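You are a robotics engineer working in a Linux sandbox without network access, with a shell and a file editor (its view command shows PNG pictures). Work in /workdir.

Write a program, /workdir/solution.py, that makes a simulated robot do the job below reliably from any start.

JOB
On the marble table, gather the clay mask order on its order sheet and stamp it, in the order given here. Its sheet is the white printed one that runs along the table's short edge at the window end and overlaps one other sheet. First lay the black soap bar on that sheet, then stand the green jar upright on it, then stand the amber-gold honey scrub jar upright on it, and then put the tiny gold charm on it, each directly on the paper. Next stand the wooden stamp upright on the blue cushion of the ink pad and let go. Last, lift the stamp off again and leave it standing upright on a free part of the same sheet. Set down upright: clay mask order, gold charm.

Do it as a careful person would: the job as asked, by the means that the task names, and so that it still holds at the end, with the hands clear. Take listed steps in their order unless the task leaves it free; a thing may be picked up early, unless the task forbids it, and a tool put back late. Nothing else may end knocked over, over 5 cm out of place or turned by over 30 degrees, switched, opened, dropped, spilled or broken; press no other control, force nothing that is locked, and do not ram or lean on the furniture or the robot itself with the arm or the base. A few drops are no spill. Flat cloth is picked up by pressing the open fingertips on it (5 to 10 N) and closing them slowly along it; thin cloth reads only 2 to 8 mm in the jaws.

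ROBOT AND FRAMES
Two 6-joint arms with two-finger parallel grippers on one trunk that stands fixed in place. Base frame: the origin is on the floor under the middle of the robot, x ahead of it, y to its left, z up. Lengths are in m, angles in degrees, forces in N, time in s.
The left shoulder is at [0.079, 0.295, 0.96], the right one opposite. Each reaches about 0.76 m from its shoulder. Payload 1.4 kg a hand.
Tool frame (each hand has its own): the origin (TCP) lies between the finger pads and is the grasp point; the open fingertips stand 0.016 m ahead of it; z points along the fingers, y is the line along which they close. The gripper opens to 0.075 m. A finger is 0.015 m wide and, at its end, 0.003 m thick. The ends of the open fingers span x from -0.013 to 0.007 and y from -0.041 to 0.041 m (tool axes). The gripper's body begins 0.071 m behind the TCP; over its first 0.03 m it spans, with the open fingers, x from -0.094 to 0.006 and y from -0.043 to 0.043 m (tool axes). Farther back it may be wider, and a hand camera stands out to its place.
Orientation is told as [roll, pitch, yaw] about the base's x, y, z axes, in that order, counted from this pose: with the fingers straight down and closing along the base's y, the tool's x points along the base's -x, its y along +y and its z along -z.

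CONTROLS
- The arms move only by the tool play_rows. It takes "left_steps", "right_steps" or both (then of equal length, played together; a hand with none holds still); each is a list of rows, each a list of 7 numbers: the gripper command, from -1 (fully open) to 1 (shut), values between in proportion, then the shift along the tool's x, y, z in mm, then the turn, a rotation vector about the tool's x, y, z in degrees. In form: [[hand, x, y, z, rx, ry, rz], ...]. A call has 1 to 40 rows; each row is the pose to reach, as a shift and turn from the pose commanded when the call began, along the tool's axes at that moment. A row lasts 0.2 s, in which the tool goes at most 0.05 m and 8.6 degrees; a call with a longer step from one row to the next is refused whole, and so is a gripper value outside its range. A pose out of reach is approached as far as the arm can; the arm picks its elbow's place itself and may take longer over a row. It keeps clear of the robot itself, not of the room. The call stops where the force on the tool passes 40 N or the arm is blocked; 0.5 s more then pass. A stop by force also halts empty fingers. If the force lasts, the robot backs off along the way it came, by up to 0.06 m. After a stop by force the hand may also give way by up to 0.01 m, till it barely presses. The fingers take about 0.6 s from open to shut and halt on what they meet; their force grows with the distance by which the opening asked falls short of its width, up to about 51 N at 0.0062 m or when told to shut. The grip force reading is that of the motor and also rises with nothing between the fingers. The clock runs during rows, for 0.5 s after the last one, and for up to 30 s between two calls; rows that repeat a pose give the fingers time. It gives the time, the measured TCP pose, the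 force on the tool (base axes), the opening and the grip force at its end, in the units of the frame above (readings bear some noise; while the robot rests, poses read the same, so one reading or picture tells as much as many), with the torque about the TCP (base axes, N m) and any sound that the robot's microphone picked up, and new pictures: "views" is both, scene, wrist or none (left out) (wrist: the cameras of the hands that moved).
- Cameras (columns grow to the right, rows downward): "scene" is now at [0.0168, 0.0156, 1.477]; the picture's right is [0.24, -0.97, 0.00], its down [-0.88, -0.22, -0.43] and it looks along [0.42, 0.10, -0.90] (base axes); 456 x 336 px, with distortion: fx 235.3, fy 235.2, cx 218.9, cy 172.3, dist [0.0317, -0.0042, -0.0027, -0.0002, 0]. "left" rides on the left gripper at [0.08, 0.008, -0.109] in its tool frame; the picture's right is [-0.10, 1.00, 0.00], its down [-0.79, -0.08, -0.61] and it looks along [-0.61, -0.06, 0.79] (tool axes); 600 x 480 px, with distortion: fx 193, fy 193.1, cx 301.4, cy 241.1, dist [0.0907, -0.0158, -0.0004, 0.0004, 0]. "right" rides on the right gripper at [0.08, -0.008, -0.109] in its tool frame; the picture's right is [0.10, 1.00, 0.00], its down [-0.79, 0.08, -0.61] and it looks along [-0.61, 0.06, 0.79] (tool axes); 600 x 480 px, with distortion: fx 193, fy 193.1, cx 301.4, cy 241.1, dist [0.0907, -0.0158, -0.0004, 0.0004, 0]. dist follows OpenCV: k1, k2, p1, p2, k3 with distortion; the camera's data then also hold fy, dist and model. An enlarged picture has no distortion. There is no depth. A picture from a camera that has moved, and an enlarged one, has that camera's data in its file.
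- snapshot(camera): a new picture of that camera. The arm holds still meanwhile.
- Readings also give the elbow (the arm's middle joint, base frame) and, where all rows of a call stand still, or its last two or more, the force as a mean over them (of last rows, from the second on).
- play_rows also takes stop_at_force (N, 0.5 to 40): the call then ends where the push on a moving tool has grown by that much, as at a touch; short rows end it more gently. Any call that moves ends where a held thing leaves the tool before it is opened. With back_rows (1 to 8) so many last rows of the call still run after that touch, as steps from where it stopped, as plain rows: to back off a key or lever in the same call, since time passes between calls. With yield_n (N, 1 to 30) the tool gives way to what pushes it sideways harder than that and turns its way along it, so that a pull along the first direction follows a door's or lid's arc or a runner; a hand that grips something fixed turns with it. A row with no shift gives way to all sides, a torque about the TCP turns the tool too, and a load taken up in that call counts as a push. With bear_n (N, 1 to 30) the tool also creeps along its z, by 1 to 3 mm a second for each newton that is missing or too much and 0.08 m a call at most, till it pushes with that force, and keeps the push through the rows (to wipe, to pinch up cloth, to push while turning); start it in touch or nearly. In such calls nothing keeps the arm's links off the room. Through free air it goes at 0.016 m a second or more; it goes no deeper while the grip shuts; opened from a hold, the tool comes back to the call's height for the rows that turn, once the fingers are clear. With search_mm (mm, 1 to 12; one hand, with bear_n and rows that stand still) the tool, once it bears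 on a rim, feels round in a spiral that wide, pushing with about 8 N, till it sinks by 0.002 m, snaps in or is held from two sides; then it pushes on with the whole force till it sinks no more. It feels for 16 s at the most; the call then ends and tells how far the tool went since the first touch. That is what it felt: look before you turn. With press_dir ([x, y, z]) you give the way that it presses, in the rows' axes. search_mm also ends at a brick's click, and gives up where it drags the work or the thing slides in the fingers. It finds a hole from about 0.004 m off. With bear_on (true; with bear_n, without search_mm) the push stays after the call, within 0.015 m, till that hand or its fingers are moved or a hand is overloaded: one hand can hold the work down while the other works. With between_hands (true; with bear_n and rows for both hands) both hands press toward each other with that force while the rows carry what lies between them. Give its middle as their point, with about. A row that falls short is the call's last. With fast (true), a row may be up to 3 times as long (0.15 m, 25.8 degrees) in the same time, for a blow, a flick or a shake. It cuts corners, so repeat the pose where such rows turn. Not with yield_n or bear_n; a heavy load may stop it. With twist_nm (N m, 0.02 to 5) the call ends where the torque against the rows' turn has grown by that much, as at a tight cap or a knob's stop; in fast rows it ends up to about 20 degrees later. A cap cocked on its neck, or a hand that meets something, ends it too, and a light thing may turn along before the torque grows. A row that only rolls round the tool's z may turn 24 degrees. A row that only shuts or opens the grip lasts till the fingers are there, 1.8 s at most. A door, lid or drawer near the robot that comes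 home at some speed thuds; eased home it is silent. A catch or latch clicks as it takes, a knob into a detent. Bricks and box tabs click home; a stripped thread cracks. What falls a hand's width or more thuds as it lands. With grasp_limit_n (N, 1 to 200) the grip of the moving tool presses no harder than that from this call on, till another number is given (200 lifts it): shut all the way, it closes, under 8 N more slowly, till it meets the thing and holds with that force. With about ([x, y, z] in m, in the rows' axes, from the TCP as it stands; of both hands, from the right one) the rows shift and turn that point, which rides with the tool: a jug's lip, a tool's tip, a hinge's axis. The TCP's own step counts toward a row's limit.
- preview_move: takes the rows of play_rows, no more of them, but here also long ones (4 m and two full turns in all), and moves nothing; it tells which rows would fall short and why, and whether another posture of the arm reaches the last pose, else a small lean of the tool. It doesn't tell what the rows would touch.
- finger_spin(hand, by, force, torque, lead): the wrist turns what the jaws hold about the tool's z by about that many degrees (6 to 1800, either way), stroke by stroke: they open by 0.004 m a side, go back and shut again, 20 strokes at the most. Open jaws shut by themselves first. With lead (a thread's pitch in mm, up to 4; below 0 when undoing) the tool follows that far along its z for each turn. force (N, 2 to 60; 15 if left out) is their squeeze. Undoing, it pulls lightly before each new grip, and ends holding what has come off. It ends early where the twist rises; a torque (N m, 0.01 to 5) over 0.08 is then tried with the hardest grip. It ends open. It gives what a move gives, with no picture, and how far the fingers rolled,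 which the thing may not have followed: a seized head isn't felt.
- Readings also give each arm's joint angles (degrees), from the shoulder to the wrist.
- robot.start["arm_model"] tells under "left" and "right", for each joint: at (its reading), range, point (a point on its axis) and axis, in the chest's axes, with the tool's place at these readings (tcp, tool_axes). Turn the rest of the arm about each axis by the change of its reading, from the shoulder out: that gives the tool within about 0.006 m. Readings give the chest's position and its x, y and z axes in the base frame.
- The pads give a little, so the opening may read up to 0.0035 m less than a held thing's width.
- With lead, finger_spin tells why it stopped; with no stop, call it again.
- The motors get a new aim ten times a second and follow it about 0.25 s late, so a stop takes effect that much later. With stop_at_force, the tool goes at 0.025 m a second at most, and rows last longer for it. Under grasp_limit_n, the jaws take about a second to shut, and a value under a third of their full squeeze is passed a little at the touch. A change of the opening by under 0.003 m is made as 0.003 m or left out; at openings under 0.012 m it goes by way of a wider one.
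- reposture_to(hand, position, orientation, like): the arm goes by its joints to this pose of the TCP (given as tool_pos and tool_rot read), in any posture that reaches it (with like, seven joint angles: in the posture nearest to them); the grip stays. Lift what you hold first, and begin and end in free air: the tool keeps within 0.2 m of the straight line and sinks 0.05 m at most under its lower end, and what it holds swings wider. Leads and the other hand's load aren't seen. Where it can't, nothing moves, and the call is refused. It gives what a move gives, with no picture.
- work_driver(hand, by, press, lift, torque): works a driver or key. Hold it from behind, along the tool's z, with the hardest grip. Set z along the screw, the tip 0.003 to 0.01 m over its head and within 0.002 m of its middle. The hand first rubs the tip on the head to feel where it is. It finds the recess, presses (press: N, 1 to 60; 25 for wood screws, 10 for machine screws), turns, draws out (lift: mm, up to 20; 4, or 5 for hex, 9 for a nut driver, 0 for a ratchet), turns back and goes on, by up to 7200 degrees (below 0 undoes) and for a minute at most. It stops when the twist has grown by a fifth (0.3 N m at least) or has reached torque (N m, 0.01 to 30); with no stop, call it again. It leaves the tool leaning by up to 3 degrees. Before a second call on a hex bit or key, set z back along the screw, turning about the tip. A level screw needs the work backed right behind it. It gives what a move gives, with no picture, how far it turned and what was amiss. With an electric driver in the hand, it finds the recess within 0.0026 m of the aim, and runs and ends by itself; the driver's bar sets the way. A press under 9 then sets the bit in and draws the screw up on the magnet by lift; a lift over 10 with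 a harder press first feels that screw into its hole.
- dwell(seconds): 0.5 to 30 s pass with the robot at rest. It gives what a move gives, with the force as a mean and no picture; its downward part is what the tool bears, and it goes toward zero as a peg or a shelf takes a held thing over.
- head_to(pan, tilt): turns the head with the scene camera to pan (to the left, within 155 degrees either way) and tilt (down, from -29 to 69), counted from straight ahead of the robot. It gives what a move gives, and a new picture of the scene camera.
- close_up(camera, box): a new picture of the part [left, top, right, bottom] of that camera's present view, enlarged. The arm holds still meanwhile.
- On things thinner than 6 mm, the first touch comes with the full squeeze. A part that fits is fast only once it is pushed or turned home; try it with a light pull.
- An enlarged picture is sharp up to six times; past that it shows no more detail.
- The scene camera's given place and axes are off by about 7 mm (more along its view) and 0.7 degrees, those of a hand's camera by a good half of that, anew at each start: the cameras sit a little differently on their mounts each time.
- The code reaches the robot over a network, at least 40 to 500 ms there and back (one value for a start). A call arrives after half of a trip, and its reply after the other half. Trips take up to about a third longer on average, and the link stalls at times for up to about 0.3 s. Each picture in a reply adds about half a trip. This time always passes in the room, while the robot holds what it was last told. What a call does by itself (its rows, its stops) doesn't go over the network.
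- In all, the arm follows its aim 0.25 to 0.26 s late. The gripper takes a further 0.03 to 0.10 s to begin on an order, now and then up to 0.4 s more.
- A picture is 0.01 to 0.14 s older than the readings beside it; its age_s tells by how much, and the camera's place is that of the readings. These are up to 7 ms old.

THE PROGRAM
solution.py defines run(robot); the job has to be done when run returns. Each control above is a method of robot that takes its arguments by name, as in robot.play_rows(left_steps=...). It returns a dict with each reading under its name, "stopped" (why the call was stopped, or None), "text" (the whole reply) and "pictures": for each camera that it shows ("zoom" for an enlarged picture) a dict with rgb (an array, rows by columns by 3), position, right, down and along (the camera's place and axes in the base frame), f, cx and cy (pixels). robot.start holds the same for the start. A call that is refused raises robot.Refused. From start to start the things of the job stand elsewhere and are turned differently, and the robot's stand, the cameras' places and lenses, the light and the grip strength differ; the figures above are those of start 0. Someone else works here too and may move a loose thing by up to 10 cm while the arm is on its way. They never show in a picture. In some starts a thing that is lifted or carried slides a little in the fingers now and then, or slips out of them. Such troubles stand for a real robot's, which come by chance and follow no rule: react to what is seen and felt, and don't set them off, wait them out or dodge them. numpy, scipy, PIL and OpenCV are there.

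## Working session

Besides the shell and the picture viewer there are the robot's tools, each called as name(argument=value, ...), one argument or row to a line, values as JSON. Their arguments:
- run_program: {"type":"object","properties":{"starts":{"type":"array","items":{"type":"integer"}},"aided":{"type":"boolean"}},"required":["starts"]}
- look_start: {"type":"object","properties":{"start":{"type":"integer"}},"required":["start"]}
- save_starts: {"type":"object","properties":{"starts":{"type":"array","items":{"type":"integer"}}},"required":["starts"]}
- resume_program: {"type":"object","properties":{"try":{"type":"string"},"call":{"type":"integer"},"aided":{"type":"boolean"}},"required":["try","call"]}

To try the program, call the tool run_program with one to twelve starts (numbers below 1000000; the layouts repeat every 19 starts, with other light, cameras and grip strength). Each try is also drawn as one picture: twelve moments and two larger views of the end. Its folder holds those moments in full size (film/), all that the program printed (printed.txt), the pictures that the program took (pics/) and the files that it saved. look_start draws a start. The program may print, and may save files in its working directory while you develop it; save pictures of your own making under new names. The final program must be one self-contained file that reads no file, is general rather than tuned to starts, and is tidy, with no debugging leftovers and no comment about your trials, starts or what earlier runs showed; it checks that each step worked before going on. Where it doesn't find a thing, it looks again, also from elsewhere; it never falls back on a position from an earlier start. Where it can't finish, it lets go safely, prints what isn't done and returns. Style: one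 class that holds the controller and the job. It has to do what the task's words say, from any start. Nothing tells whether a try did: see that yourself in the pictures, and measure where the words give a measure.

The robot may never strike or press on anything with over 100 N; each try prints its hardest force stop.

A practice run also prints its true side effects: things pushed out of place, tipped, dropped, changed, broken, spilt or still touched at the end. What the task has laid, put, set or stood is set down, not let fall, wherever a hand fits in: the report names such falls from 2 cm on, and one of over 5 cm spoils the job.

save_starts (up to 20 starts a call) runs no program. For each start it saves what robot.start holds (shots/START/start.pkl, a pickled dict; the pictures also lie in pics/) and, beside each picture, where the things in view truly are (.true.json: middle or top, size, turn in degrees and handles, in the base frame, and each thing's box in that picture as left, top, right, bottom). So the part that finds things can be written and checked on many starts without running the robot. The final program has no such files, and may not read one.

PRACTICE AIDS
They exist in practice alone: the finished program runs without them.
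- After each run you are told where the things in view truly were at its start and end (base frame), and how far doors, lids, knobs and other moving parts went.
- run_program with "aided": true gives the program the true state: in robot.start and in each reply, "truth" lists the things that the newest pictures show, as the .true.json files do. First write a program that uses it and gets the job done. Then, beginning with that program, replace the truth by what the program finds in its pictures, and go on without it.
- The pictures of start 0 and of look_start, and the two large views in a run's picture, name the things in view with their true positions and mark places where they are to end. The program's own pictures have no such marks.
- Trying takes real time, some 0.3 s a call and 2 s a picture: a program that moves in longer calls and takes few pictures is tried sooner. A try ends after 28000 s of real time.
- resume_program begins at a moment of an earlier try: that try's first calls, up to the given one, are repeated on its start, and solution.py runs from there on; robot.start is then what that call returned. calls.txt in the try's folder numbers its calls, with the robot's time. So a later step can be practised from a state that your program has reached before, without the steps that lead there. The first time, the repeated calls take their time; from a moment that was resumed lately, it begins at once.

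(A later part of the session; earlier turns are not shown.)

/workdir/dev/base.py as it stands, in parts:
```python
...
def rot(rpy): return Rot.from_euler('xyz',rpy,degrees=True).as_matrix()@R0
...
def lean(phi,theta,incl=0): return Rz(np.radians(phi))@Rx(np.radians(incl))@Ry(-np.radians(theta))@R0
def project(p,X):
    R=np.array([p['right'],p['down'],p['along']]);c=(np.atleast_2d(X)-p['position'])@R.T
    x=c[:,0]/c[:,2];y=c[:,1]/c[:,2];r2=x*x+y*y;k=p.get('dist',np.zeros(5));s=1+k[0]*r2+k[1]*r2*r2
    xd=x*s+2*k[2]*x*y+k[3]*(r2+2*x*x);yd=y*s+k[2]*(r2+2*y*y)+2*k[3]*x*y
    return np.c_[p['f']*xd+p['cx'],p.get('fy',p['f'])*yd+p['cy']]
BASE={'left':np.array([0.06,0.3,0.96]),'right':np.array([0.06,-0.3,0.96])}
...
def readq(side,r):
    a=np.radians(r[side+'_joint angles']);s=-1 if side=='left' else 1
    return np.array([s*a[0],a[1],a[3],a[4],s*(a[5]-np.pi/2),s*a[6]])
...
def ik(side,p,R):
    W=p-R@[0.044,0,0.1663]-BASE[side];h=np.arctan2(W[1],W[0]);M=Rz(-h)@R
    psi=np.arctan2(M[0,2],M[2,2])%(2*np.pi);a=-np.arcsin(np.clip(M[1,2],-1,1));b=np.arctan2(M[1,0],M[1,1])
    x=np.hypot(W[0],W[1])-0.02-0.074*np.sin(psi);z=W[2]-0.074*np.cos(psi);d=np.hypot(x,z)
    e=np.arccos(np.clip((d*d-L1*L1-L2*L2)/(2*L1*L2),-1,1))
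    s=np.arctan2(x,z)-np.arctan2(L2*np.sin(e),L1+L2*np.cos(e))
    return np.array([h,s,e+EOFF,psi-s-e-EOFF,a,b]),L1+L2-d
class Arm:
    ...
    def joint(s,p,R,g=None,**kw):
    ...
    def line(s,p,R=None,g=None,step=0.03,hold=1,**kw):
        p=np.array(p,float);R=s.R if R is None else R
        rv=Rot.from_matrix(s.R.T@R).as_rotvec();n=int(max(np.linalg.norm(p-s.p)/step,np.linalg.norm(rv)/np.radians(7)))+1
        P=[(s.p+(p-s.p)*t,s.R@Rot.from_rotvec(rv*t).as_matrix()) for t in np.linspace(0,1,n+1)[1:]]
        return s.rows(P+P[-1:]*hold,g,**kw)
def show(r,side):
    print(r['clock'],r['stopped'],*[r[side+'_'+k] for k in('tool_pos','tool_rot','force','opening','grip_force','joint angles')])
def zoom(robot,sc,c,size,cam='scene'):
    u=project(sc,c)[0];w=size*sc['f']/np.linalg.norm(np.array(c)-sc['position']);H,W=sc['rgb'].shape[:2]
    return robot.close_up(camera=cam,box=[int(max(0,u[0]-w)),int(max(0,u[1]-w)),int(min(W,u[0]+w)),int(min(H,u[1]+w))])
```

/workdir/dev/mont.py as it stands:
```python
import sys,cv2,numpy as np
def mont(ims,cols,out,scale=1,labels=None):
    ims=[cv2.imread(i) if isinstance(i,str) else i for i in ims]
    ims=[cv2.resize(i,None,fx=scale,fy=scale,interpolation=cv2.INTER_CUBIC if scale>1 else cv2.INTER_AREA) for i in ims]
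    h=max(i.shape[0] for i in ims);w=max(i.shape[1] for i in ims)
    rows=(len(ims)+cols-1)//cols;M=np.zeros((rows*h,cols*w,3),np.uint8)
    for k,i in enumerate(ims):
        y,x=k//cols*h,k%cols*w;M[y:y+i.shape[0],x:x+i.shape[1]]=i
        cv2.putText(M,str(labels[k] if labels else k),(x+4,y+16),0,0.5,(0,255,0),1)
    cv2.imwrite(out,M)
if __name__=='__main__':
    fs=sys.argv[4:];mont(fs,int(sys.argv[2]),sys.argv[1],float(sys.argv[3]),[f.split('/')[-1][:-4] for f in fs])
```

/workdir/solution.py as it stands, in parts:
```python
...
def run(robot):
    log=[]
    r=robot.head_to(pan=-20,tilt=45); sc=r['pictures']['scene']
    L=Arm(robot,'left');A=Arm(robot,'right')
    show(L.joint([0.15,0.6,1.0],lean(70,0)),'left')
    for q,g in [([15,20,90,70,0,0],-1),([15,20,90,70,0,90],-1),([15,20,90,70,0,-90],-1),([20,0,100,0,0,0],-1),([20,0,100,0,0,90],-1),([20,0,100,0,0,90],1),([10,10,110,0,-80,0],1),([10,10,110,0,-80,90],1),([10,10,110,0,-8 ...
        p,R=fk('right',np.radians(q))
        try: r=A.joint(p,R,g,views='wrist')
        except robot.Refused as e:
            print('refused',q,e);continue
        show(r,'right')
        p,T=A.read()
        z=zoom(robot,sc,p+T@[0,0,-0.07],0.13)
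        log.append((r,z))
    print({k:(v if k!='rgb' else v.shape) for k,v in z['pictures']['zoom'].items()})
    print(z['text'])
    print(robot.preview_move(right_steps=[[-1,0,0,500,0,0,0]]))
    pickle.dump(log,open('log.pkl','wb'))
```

View /workdir/v/a.png

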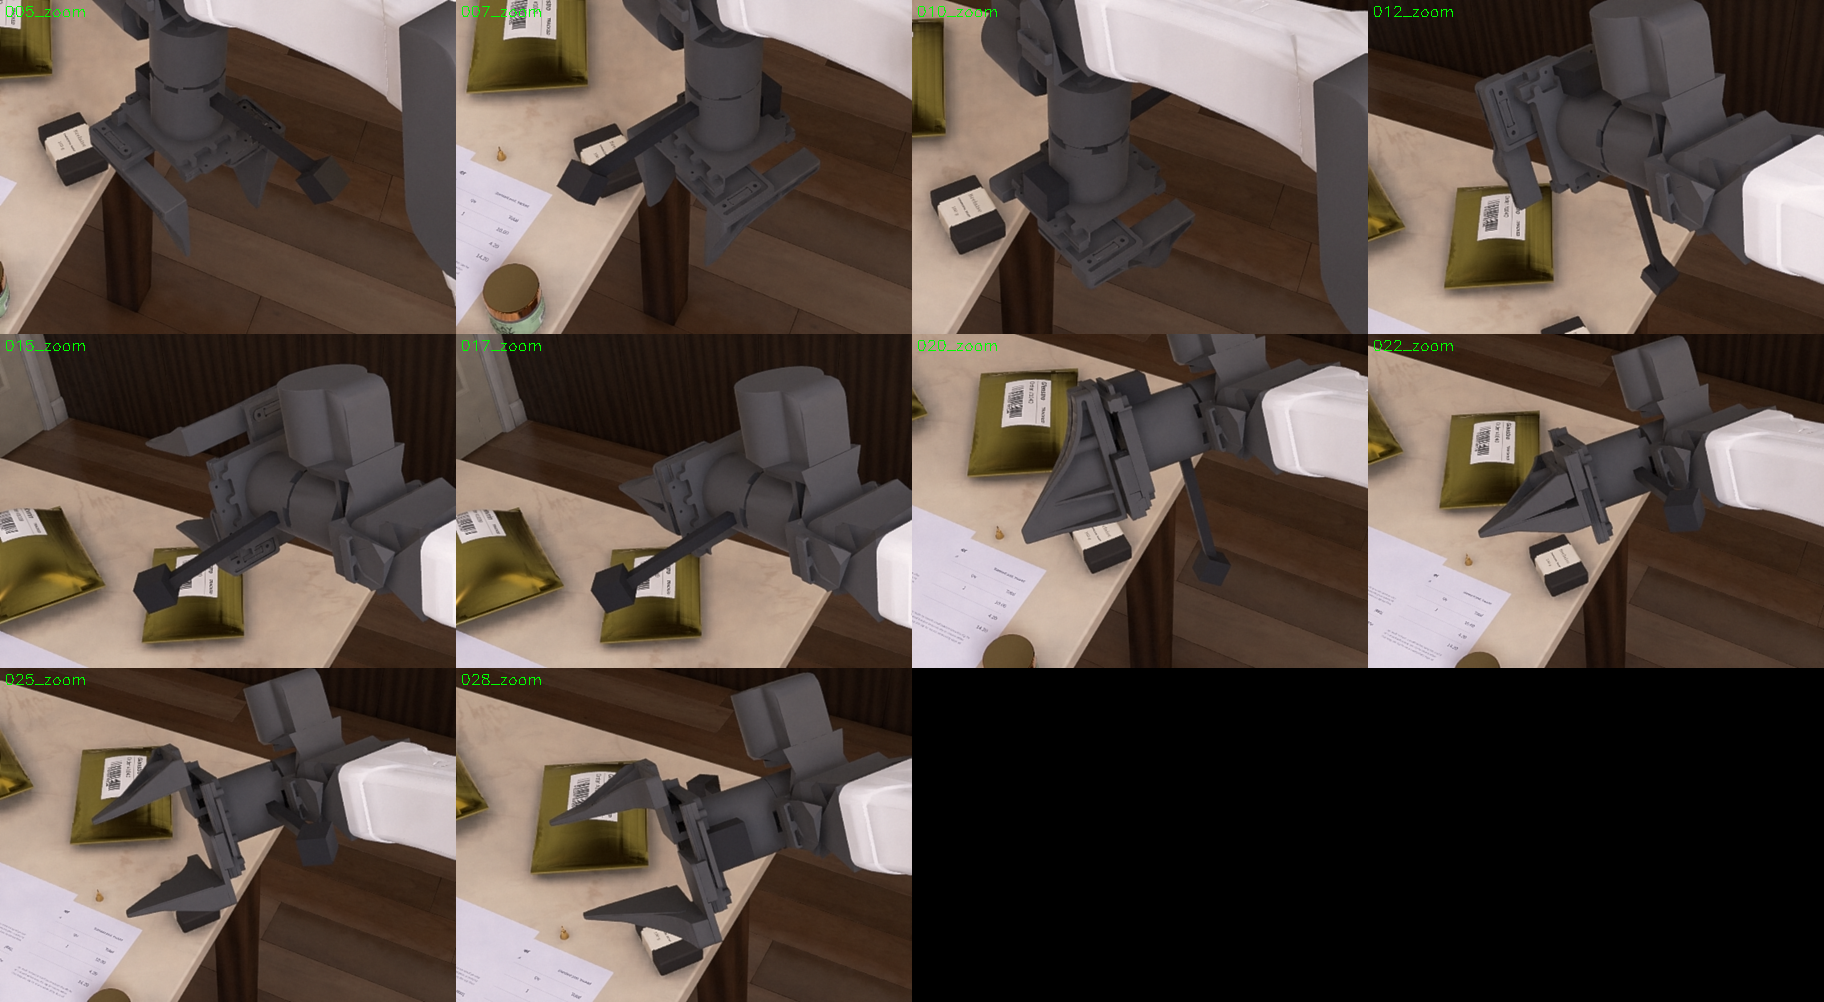

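```bash
cd /workdir; cat > dev/ov.py <<'EOF'
import sys;sys.path.insert(0,'dev')
from base import *
from mont import mont
log=pickle.load(open('runs/004_start0/log.pkl','rb'))
out=[]
for k,axes in ((6,(0,2)),(8,(1,2))):
    r,z=log[k];p=np.array(r['right_tool_pos']);R=rot(r['right_tool_rot']);pic=z['pictures']['zoom']
    print(R.T@(pic['position']-p))
    # rectify into the tool plane
    s=0.0004;a=np.arange(-0.13,0.13,s);b=np.arange(-0.24,0.04,s)
    A,B=np.meshgrid(a,b);X=np.zeros(A.shape+(3,));X[...,axes[0]]=A;X[...,axes[1]]=B
    uv=project(pic,p+X.reshape(-1,3)@R.T).reshape(A.shape+(2,)).astype(np.float32)
    im=cv2.remap(pic['rgb'][...,::-1].copy(),uv[...,0],uv[...,1],cv2.INTER_CUBIC)
    im=np.clip(im*1.6,0,255).astype(np.uint8)
    for v in np.arange(-0.12,0.13,0.02):
        x=int((v-a[0])/s);im[::4,x]=(0,255,0);cv2.putText(im,'%d'%round(v*1000),(x-10,690),0,0.4,(0,255,255),1)
    for v in np.arange(-0.22,0.04,0.02):
        y=int((v-b[0])/s);im[y,::4]=(0,255,0);cv2.putText(im,'%d'%round(v*1000),(0,y),0,0.4,(0,255,255),1)
    out.append(im)
mont(out,2,'v/a.png')
EOF
python3 dev/ov.py
cat > dev/e2.py <<'EOF'
def run(robot):
    log=[]
    L=Arm(robot,'left');A=Arm(robot,'right')
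    show(L.joint([0.15,0.6,1.0],lean(70,0)),'left')
    r=robot.head_to(pan=0,tilt=50); sc=r['pictures']['scene']
    T={t['name']:t for t in r['truth']}
    for n in ('soap bar','clay mask jar','scrub jar','small gold charm','rubber stamp','ink pad','cream jar'):
        c=T[n]['centre'] if n in T and 'centre' in T[n] else [0.663,-0.045,0.769]
        log.append(zoom(robot,sc,c,0.06 if 'charm' in n else 0.09))
    log.append(zoom(robot,sc,T['clay mask order sheet']['centre'],0.22))
    print([ (z['text'],z['pictures']['zoom']['rgb'].shape) for z in log])
    pickle.dump(log,open('log.pkl','wb'))
EOF
cat dev/base.py dev/e2.py > solution.py
```

```text
[-0.21047921  0.53315471  0.01148353]
[0.49161081 0.16486086 0.01306651]
```

View /workdir/v/a.png

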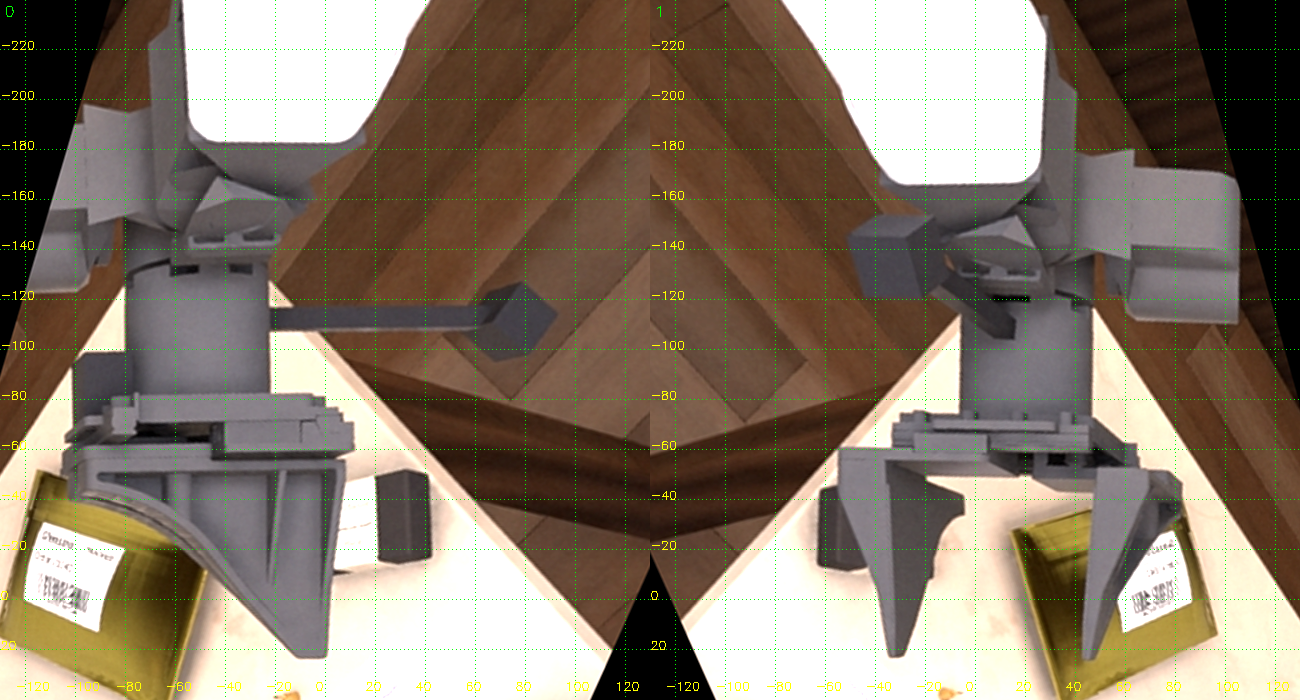

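run_program(
  starts=[0],
  aided=true,
)

```text
start 0: the program ran to its end; ended at 7 s after 10 calls; force stops 0; side effects: none; picture: runs/005_start0/film.png
truly, at the start (base frame, m): soap bar middle [0.608, -0.16, 0.772], turned -173.0 degrees; clay mask order sheet middle [0.563, 0.092, 0.76], its own corners [[0.536, 0.271, 0.76], [0.385, 0.126, 0.76], [0.591, -0.088, 0.76], [0.742, 0.058, 0.76]], 100% lying open; clay mask jar middle [0.46, -0.021, 0.784], turned -135.0 degrees; scrub jar middle [0.396, 0.042, 0.786], turned -135.0 degrees; rubber stamp middle [0.45, 0.252, 0.798], turned -35.0 degrees; ink pad top [0.347, 0.137, 0.774], turned 53.0 degrees; ink pad middle [0.318, 0.158, 0.768], turned 53.0 degrees; jar lid middle [0.396, 0.042, 0.809], turned -135.0 degrees; jar lid middle [0.456, 0.407, 0.807], turned -120.0 degrees; cream jar middle [0.456, 0.407, 0.785], turned -120.0 degrees; jar lid middle [0.46, -0.021, 0.805], turned -135.0 degrees; bath salts order sheet middle [0.715, 0.16, 0.76], its own corners [[0.68, -0.018, 0.76], [0.894, 0.188, 0.76], [0.749, 0.339, 0.76], [0.535, 0.133, 0.76]], 100% lying open; placemat middle [0.692, 0.399, 0.762], its own corners [[0.608, 0.622, 0.762], [0.544, 0.395, 0.762], [0.62, 0.173, 0.763], [0.817, 0.394, 0.762]], 100% lying open
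truly, at the end (base frame, m): soap bar middle [0.608, -0.16, 0.772], turned -173.0 degrees; clay mask order sheet middle [0.563, 0.092, 0.76], its own corners [[0.536, 0.271, 0.76], [0.385, 0.126, 0.76], [0.591, -0.088, 0.76], [0.742, 0.058, 0.76]], 100% lying open; clay mask jar middle [0.46, -0.021, 0.784], turned -135.0 degrees; scrub jar middle [0.396, 0.042, 0.786], turned -135.0 degrees; small gold charm middle [0.663, -0.045, 0.769], turned -175.0 degrees; rubber stamp middle [0.45, 0.252, 0.798], turned -35.0 degrees; ink pad top [0.347, 0.137, 0.774], turned 53.0 degrees; jar lid middle [0.456, 0.407, 0.807], turned -120.0 degrees; cream jar middle [0.456, 0.407, 0.785], turned -120.0 degrees
3.4 None [0.1489, 0.601, 1.0011] [0.2, -0.4, 70.2] [0.6, -0.9, -0.9] 0.075 0.1 [-73.0, 19.0, 0.0, 77.5, 83.1, 90.2, -2.8]
[('7.42 times; it has an f, cx and cy of its own', (334, 456, 3)), ('6.55 times; it has an f, cx and cy of its own', (334, 456, 3)), ('6.20 times; it has an f, cx and cy of its own', (334, 456, 3)), ('11.13 times; it has an f, cx and cy of its own', (334, 456, 3)), ('6.69 times; it has an f, cx and cy of its own', (334, 456, 3)), ('7.60 times; it has an f, cx and cy of its own', (334, 456, 3)), ('7.30 times; it has an f, cx and cy of its own', (334, 456, 3)), ('2.93 times; it has an f, cx and cy of its own', (334, 456, 3))]
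```

```bash
cd /workdir; python3 dev/mont.py v/a.png 4 1 runs/005_start0/pics/*zoom*.png; python3 dev/mont.py v/b.png 3 1 runs/004_start0/pics/003_right.png runs/004_start0/pics/011_right.png runs/004_start0/pics/018_right.png
```

```text
(no output)
```

View /workdir/v/a.png

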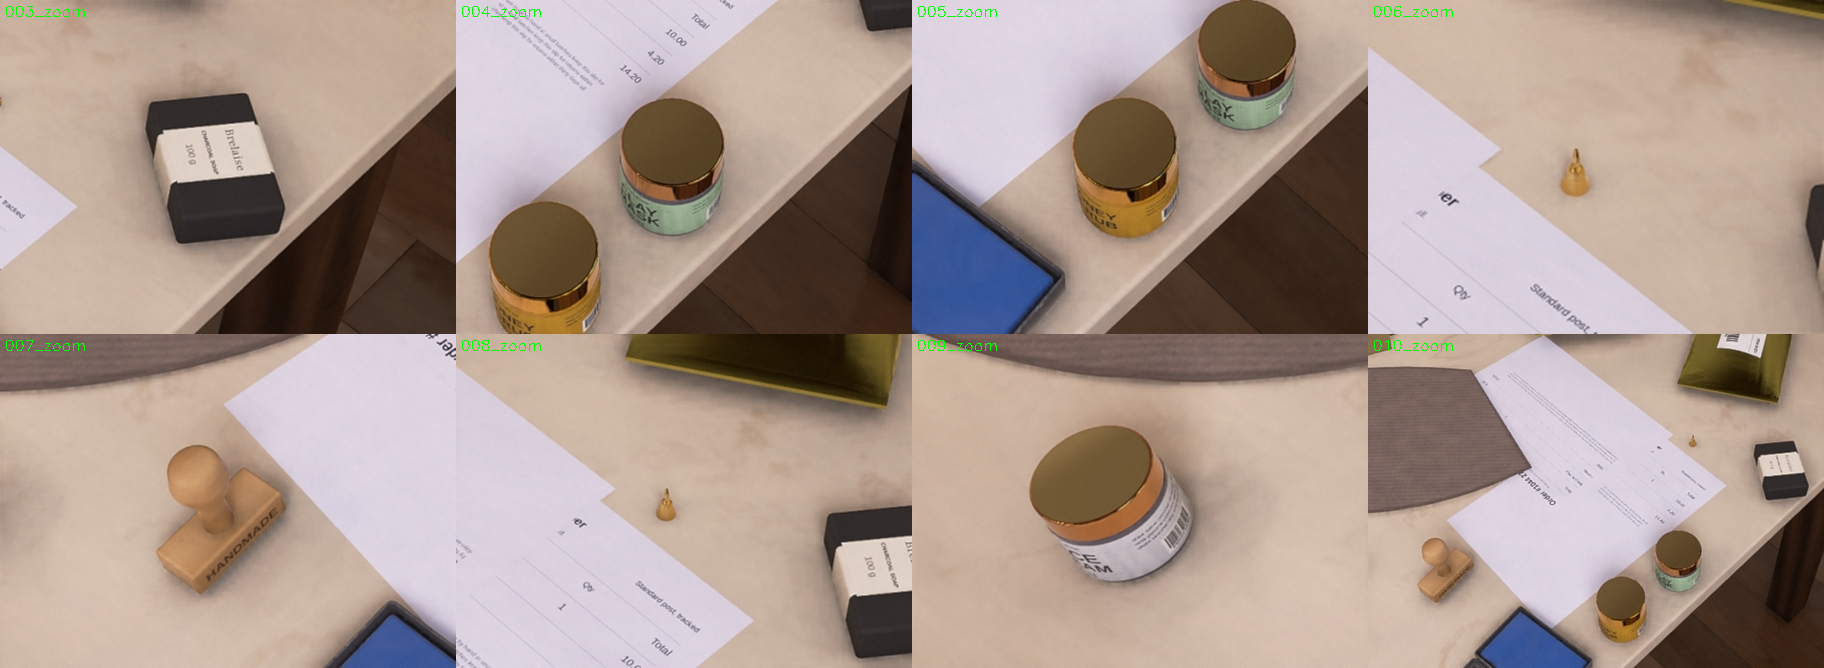

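View /workdir/v/b.png

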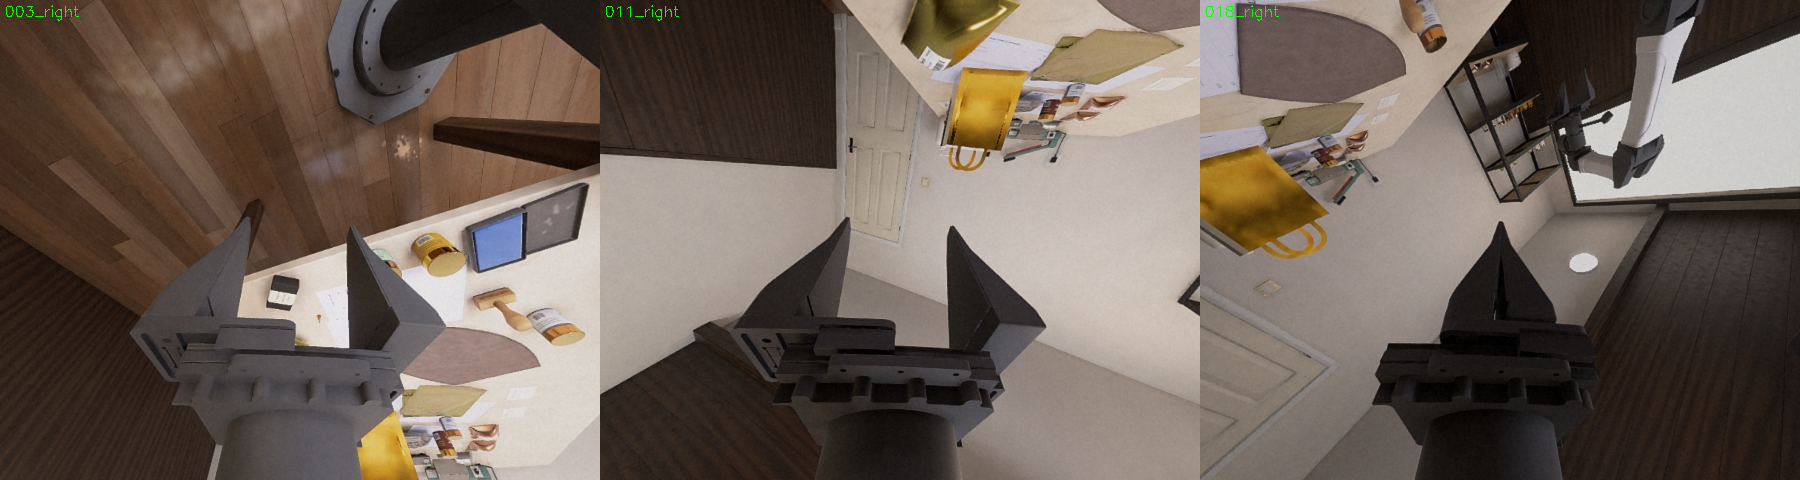

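```bash
cd /workdir; cat > dev/e3.py <<'EOF'
def boxof(sc,pts):
    u=project(sc,np.array(pts));H,W=sc['rgb'].shape[:2]
    return [int(max(0,u[:,0].min())),int(max(0,u[:,1].min())),int(min(W,u[:,0].max()+1)),int(min(H,u[:,1].max()+1))]
def run(robot):
    log={'start':robot.start,'zoom':[],'wrist':[]}
    arms={s:Arm(robot,s) for s in BASE}
    park={'left':([0.22,0.5,1.0],lean(45,0)),'right':([0.24,-0.48,1.0],lean(-45,0))}
    for s in arms: arms[s].joint(*park[s])
    r=robot.head_to(pan=0,tilt=52); sc=r['pictures']['scene'];log['scene']=r
    b=boxof(sc,[[x,y,0.76] for x in(0.24,0.9) for y in(-0.45,0.5)])
    log['zoom'].append(robot.close_up(camera='scene',box=b))
    mx,my=(b[0]+b[2])//2,(b[1]+b[3])//2
    for x0,x1 in((b[0],mx+3),(mx-3,b[2])):
        for y0,y1 in((b[1],my+3),(my-3,b[3])):
            log['zoom'].append(robot.close_up(camera='scene',box=[x0,y0,x1,y1]))
    rng=np.random.default_rng(1)
    for s in arms:
        A=arms[s];n=0
        while n<24:
            p=np.array([rng.uniform(0.3,0.72),rng.uniform(-0.25,0.12) if s=='right' else rng.uniform(-0.05,0.32),rng.uniform(0.89,0.97)])
            h=np.degrees(np.arctan2(*(p-BASE[s])[1::-1]))
            R=lean(h+rng.uniform(-50,50),rng.uniform(0,48));q,m=ik(s,p,R)
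            if m<0.004 or abs(q[3])>1.5: continue
            n+=1
            r=A.joint(p,R,views='wrist');log['wrist'].append((s,p,R,r))
        A.joint(*park[s])
    pickle.dump(log,open('log.pkl','wb'))
EOF
cat dev/base.py dev/e3.py > solution.py
```

```text
(no output)
```

run_program(
  starts=[19,7,4],
  aided=true,
)

```text
start 19: the program ran to its end; ended at 156 s after 58 calls; force stops 0; side effects: none; picture: runs/006_start19/film.png
truly, at the start (base frame, m): soap bar middle [0.608, -0.16, 0.772], turned -173.0 degrees; clay mask order sheet middle [0.563, 0.092, 0.76], its own corners [[0.536, 0.271, 0.76], [0.385, 0.126, 0.76], [0.591, -0.088, 0.76], [0.742, 0.058, 0.76]], 100% lying open; clay mask jar middle [0.46, -0.021, 0.784], turned -135.0 degrees; scrub jar middle [0.396, 0.042, 0.786], turned -135.0 degrees; small gold charm middle [0.663, -0.045, 0.769], turned -175.0 degrees; rubber stamp middle [0.45, 0.252, 0.798], turned -35.0 degrees; ink pad top [0.347, 0.137, 0.774], turned 53.0 degrees; ink pad middle [0.318, 0.158, 0.768], turned 53.0 degrees; jar lid middle [0.396, 0.042, 0.809], turned -135.0 degrees; jar lid middle [0.46, -0.021, 0.805], turned -135.0 degrees; jar lid middle [0.456, 0.407, 0.807], turned -120.0 degrees; cream jar middle [0.456, 0.407, 0.785], turned -120.0 degrees
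truly, at the end (base frame, m): soap bar middle [0.608, -0.16, 0.772], turned -173.0 degrees; clay mask order sheet middle [0.563, 0.092, 0.76], its own corners [[0.536, 0.271, 0.76], [0.385, 0.126, 0.76], [0.591, -0.088, 0.76], [0.742, 0.058, 0.76]], 100% lying open; clay mask jar middle [0.46, -0.021, 0.784], turned -135.0 degrees; scrub jar middle [0.396, 0.042, 0.786], turned -135.0 degrees; small gold charm middle [0.663, -0.045, 0.769], turned -175.0 degrees; rubber stamp middle [0.45, 0.252, 0.798], turned -35.0 degrees; ink pad top [0.347, 0.137, 0.774], turned 53.0 degrees; jar lid middle [0.456, 0.407, 0.807], turned -120.0 degrees; cream jar middle [0.456, 0.407, 0.785], turned -120.0 degrees; ink pad middle [0.318, 0.158, 0.768], turned 53.0 degrees

start 7: the program ran to its end; ended at 140 s after 58 calls; force stops 0; side effects: none; picture: runs/006_start7/film.png
truly, at the start (base frame, m): soap bar middle [0.506, -0.24, 0.772], turned -39.0 degrees; clay mask order sheet middle [0.663, 0.016, 0.76], its own corners [[0.771, 0.163, 0.76], [0.561, 0.167, 0.76], [0.555, -0.13, 0.76], [0.765, -0.134, 0.76]], 100% lying open; clay mask jar middle [0.51, 0.01, 0.784], turned 180.0 degrees; scrub jar middle [0.51, 0.1, 0.786], turned 180.0 degrees; small gold charm middle [0.514, -0.124, 0.769], turned 69.0 degrees; rubber stamp middle [0.663, 0.288, 0.798], turned -142.0 degrees; ink pad top [0.519, 0.244, 0.774], turned -10.0 degrees; jar lid middle [0.51, 0.1, 0.809], turned 180.0 degrees; jar lid middle [0.51, 0.01, 0.805], turned 180.0 degrees; ink pad middle [0.525, 0.28, 0.768], turned -10.0 degrees
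truly, at the end (base frame, m): soap bar middle [0.506, -0.24, 0.772], turned -39.0 degrees; clay mask order sheet middle [0.663, 0.016, 0.76], its own corners [[0.771, 0.163, 0.76], [0.561, 0.167, 0.76], [0.555, -0.13, 0.76], [0.765, -0.134, 0.76]], 100% lying open; clay mask jar middle [0.51, 0.01, 0.784], turned 180.0 degrees; scrub jar middle [0.51, 0.1, 0.786], turned 180.0 degrees; small gold charm middle [0.514, -0.124, 0.769], turned 69.0 degrees; rubber stamp middle [0.663, 0.288, 0.798], turned -142.0 degrees; ink pad top [0.519, 0.244, 0.774], turned -10.0 degrees

start 4: the program ran to its end; ended at 133 s after 58 calls; force stops 0; side effects: none; picture: runs/006_start4/film.png
truly, at the start (base frame, m): soap bar middle [0.656, -0.261, 0.772], turned 16.0 degrees; clay mask order sheet middle [0.599, -0.014, 0.76], its own corners [[0.571, 0.165, 0.76], [0.42, 0.02, 0.76], [0.626, -0.194, 0.76], [0.777, -0.048, 0.76]], 100% lying open; clay mask jar middle [0.495, -0.127, 0.784], turned -135.0 degrees; scrub jar middle [0.431, -0.064, 0.786], turned -135.0 degrees; rubber stamp middle [0.44, 0.136, 0.798], turned 131.0 degrees; ink pad top [0.286, 0.147, 0.774], turned -149.0 degrees; ink pad middle [0.304, 0.116, 0.768], turned -149.0 degrees; jar lid middle [0.431, -0.064, 0.809], turned -135.0 degrees; jar lid middle [0.495, -0.127, 0.805], turned -135.0 degrees; jar lid middle [0.491, 0.301, 0.807], turned -120.0 degrees; cream jar middle [0.491, 0.301, 0.785], turned -120.0 degrees
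truly, at the end (base frame, m): soap bar middle [0.656, -0.261, 0.772], turned 16.0 degrees; clay mask order sheet middle [0.599, -0.014, 0.76], its own corners [[0.571, 0.165, 0.76], [0.42, 0.02, 0.76], [0.626, -0.194, 0.76], [0.777, -0.048, 0.76]], 100% lying open; clay mask jar middle [0.495, -0.127, 0.784], turned -135.0 degrees; scrub jar middle [0.431, -0.064, 0.786], turned -135.0 degrees; small gold charm middle [0.591, -0.211, 0.769], turned 27.0 degrees; rubber stamp middle [0.44, 0.136, 0.798], turned 131.0 degrees; ink pad top [0.286, 0.147, 0.774], turned -149.0 degrees; jar lid middle [0.491, 0.301, 0.807], turned -120.0 degrees; cream jar middle [0.491, 0.301, 0.785], turned -120.0 degrees; ink pad middle [0.304, 0.116, 0.768], turned -149.0 degrees
```

```bash
cd /workdir; python3 - <<'EOF'
import sys;sys.path.insert(0,'dev')
from base import *
from mont import mont
ims=[]
for s in (19,7,4):
    log=pickle.load(open(f'runs/006_start{s}/log.pkl','rb'))
    print([ (z['pictures']['zoom']['rgb'].shape,z['pictures']['zoom']['f']) for z in log['zoom']])
    ims.append(cv2.resize(log['zoom'][0]['pictures']['zoom']['rgb'][...,::-1],(600,440)))
    for k in (3,30):
        sd,p,R,r=log['wrist'][k];ims.append(r['pictures'][sd]['rgb'][...,::-1].copy())
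    E=np.array([np.r_[(np.array(r[sd+'_tool_pos'])-p)*1000,np.degrees(readq(sd,r)-ik(sd,p,R)[0])] for sd,p,R,r in log['wrist']])
    print(E.mean(0).round(1),E.std(0).round(1))
mont(ims,3,'v/a.png')
EOF
```

```text
[((334, 456, 3), 335.3), ((334, 456, 3), 656.3), ((334, 456, 3), 656.3), ((334, 456, 3), 652.9), ((334, 456, 3), 652.9)]
[-0.5  0.3 -0.2  0.1  0.   0.   0.1 -0.   0. ] [1.7 1.6 3.5 0.2 0.7 0.7 0.5 0.4 0.4]
[((334, 456, 3), 336.9), ((334, 456, 3), 663.1), ((334, 456, 3), 663.1), ((334, 456, 3), 659.8), ((334, 456, 3), 659.8)]
[-0.4  0.2 -0.6  0.  -0.1  0.3 -0.1  0.  -0. ] [1.7 1.7 3.3 0.2 0.8 0.7 0.5 0.4 0.4]
[((334, 456, 3), 335.3), ((334, 456, 3), 657.8), ((334, 456, 3), 657.8), ((334, 456, 3), 649.5), ((334, 456, 3), 649.5)]
[-0.1  0.1 -0.1  0.  -0.   0.1 -0.1 -0.  -0.1] [1.6 1.9 3.5 0.2 0.7 0.7 0.5 0.4 0.3]
```

View /workdir/v/a.png

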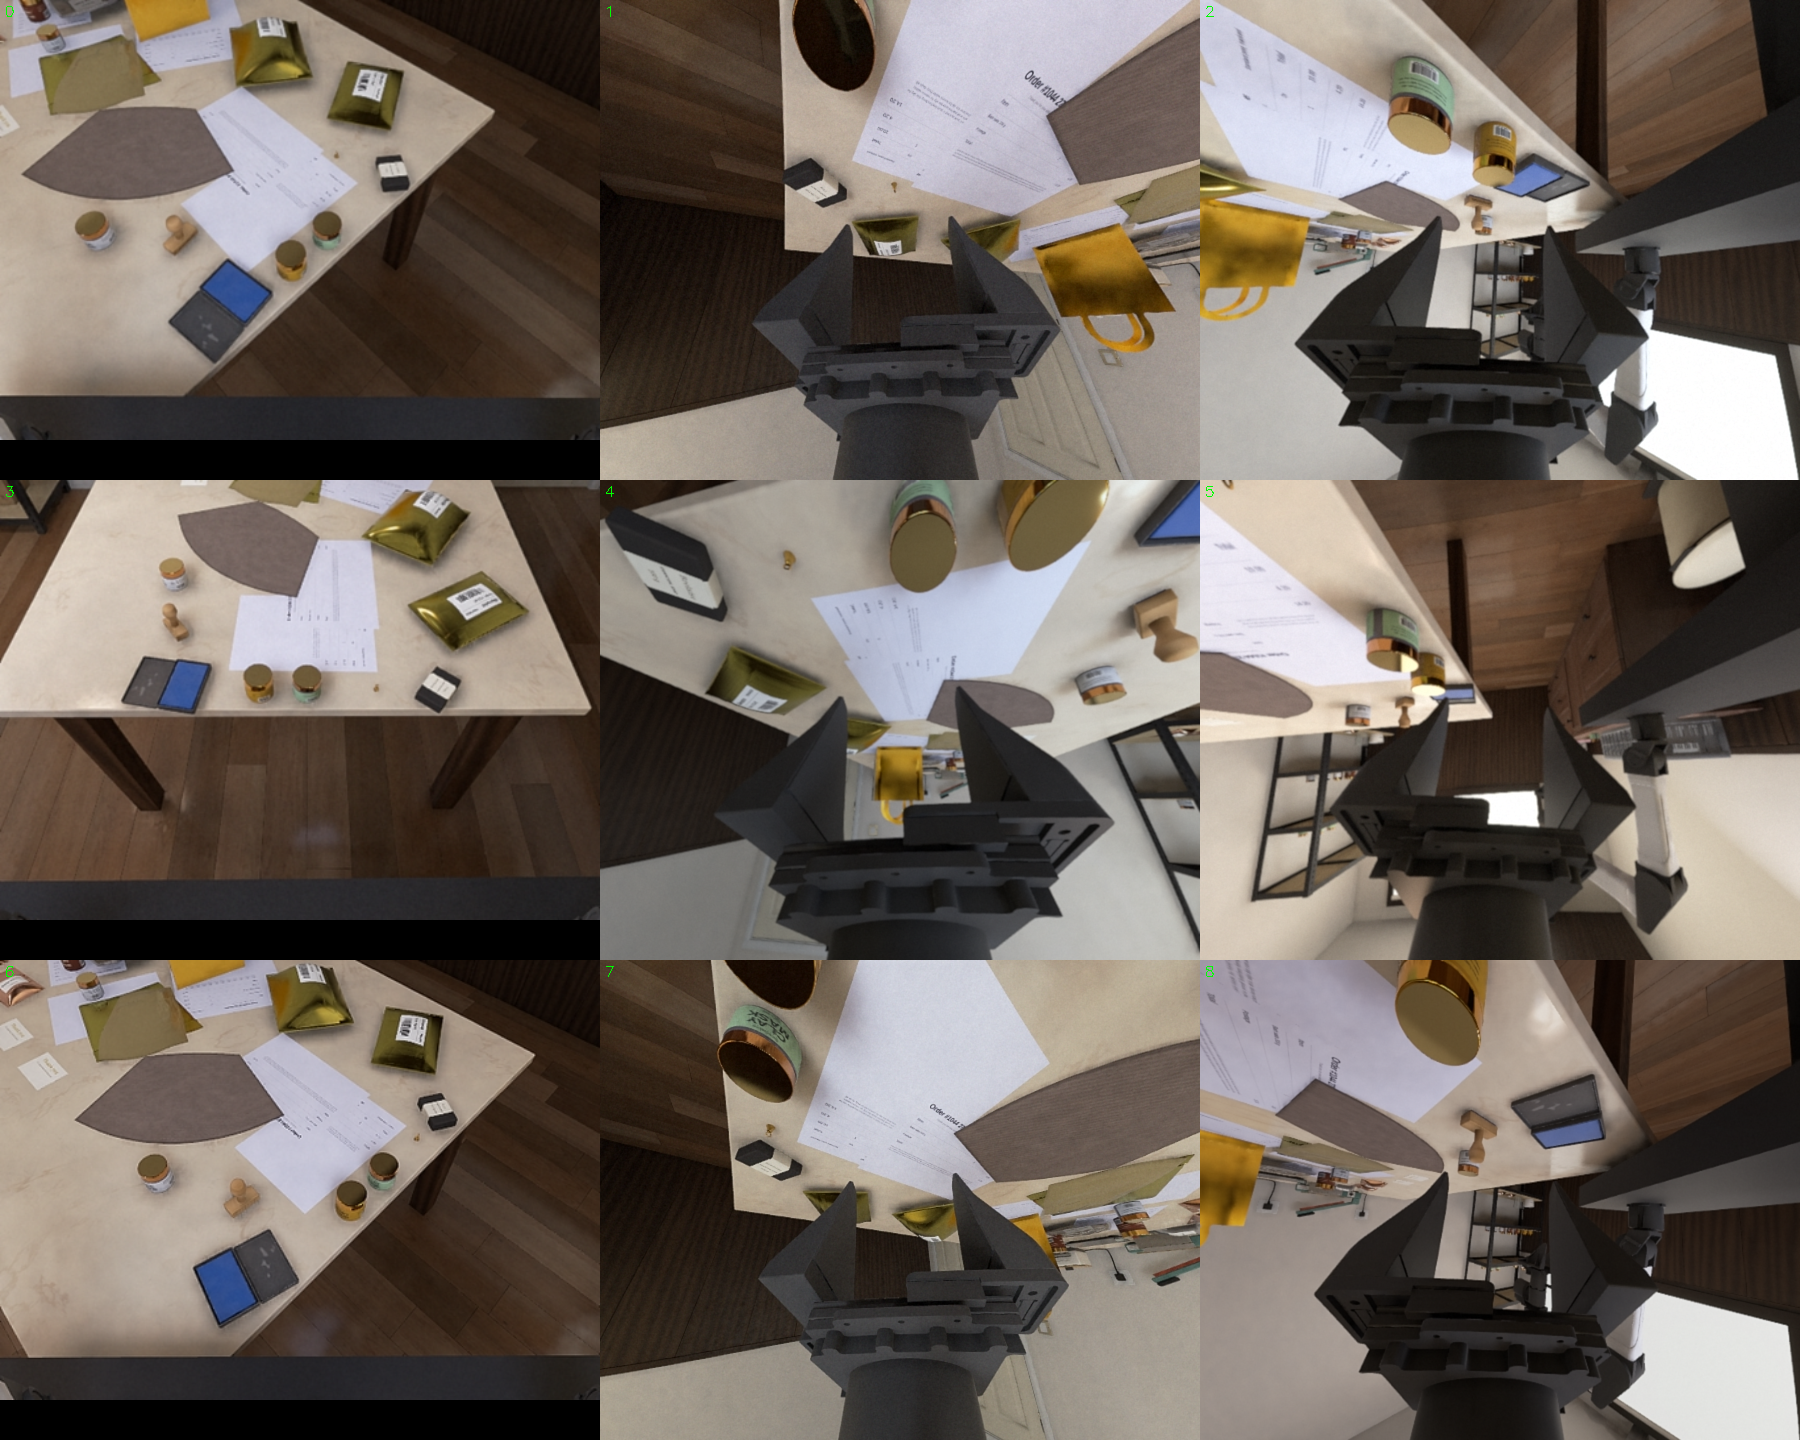

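```bash
cd /workdir; python3 - <<'EOF'
import sys;sys.path.insert(0,'dev')
from base import *
from mont import mont
log=pickle.load(open(f'runs/006_start7/log.pkl','rb'))
s=0.0015
xs=np.arange(1.2,0.3,-s);ys=np.arange(0.8,-0.7,-s)
X,Y=np.meshgrid(xs,ys,indexing='ij');P=np.stack([X,Y,0*X+0.76],-1).reshape(-1,3)
out=np.zeros(X.shape+(3,),np.uint8)
for pic in [log['scene']['pictures']['scene']]+[z['pictures']['zoom'] for z in log['zoom']]:
    uv=project(pic,P).reshape(X.shape+(2,)).astype(np.float32);H,W=pic['rgb'].shape[:2]
    m=(uv[...,0]>0)&(uv[...,0]<W-1)&(uv[...,1]>0)&(uv[...,1]<H-1)
    out[m]=cv2.remap(pic['rgb'][...,::-1].copy(),uv[...,0],uv[...,1],cv2.INTER_CUBIC)[m]
for v in np.arange(0.3,1.2,0.1):
    y=int((1.2-v)/s)-1;out[y,::5]=(0,255,0);cv2.putText(out,'%.1f'%v,(0,y),0,0.4,(0,255,255),1)
for v in np.arange(-0.6,0.8,0.1):
    x=int((0.8-v)/s);out[::5,x]=(0,255,0);cv2.putText(out,'%.1f'%v,(x,590),0,0.4,(0,255,255),1)
cv2.imwrite('v/a.png',out)
# side views of the things from the hand cameras
best={}
for st in (19,7,4):
    log=pickle.load(open(f'runs/006_start{st}/log.pkl','rb'))
    T={}
    for sd,p,R,r in log['wrist']:
        for t in r['truth']:
            if 'centre' in t and 'box' in t and t['name'] in('rubber stamp','small gold charm','ink pad','clay mask jar','soap bar'):
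                b=t['box'];d=np.array(t['centre'])-r['pictures'][sd]['position'];el=-d[2]/np.linalg.norm(d)
                cen=np.hypot((b[0]+b[2])/2-300,(b[1]+b[3])/2-200)
                if cen<170: best.setdefault(t['name'],[]).append((np.linalg.norm(d)*(0.3+el),b,r['pictures'][sd]['rgb']))
ims=[]
for n,l in best.items():
    l.sort(key=lambda a:a[0])
    for _,b,im in l[:2]:
        c=((b[0]+b[2])/2,(b[1]+b[3])/2);w=int(max(b[2]-b[0],b[3]-b[1])*1.3)+8
        ims.append(cv2.resize(cv2.getRectSubPix(im[...,::-1].copy(),(w,w),c),(300,300),interpolation=cv2.INTER_CUBIC)[::-1,::-1].copy())
mont(ims,5,'v/b.png')
EOF
```

```text
Traceback (most recent call last):
  File "<stdin>", line 35, in <module>
  File "/workdir/dev/mont.py", line 5, in mont
    h=max(i.shape[0] for i in ims);w=max(i.shape[1] for i in ims)
ValueError: max() iterable argument is empty
```

View /workdir/v/a.png

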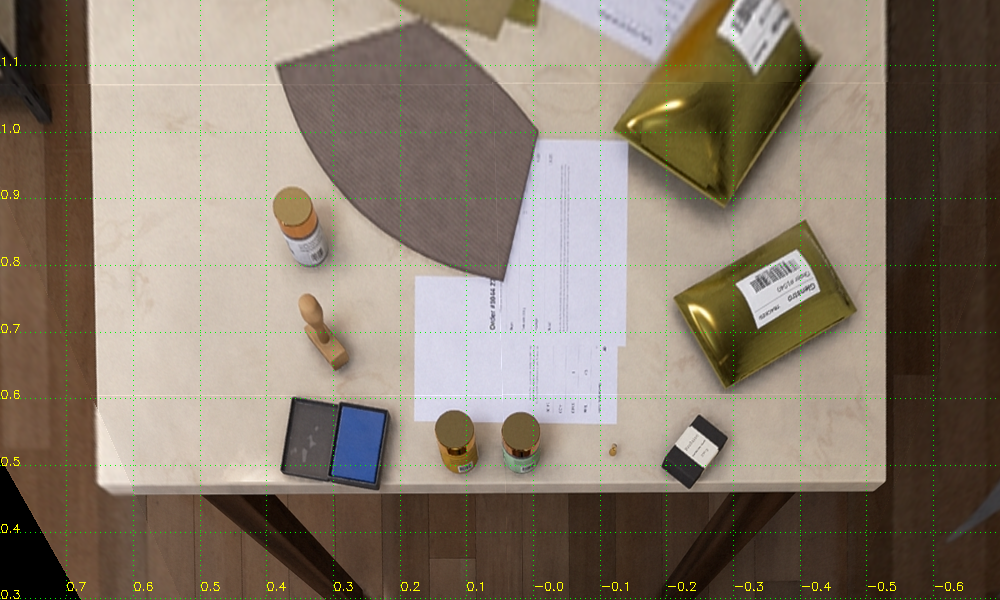

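View /workdir/v/b.png

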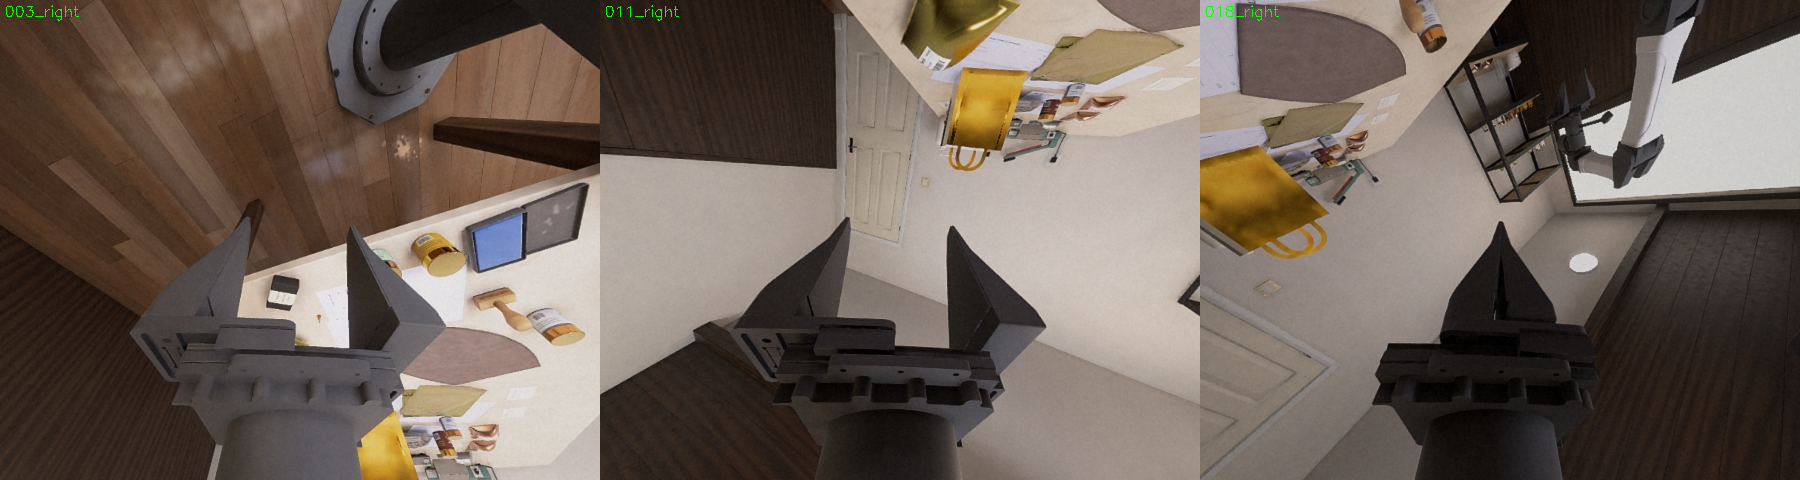

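```bash
cd /workdir; cat > dev/e4.py <<'EOF'
def run(robot):
    log=[]
    arms={s:Arm(robot,s) for s in BASE}
    jobs=[('right',[0.514,-0.124,0.769],[0.41,-0.124,0.79],0,0.04),('right',[0.506,-0.24,0.772],[0.41,-0.24,0.79],0,0.08),('right',[0.51,0.01,0.785],[0.41,-0.02,0.79],15,0.08),
          ('left',[0.525,0.28,0.768],[0.41,0.28,0.82],0,0.13),('left',[0.663,0.288,0.798],[0.58,0.288,0.82],0,0.08)]
    for s,c,p,phi,w in jobs:
        A=arms[s]
        if A.p[2]>0.9: A.joint([p[0],p[1],0.9],lean(phi,45))
        r=A.line(p,lean(phi,45),views='wrist');show(r,s)
        log.append((s,r,zoom(robot,r['pictures'][s],c,w,s)))
    pickle.dump(log,open('log.pkl','wb'))
EOF
cat dev/base.py dev/e4.py > solution.py
```

```text
(no output)
```

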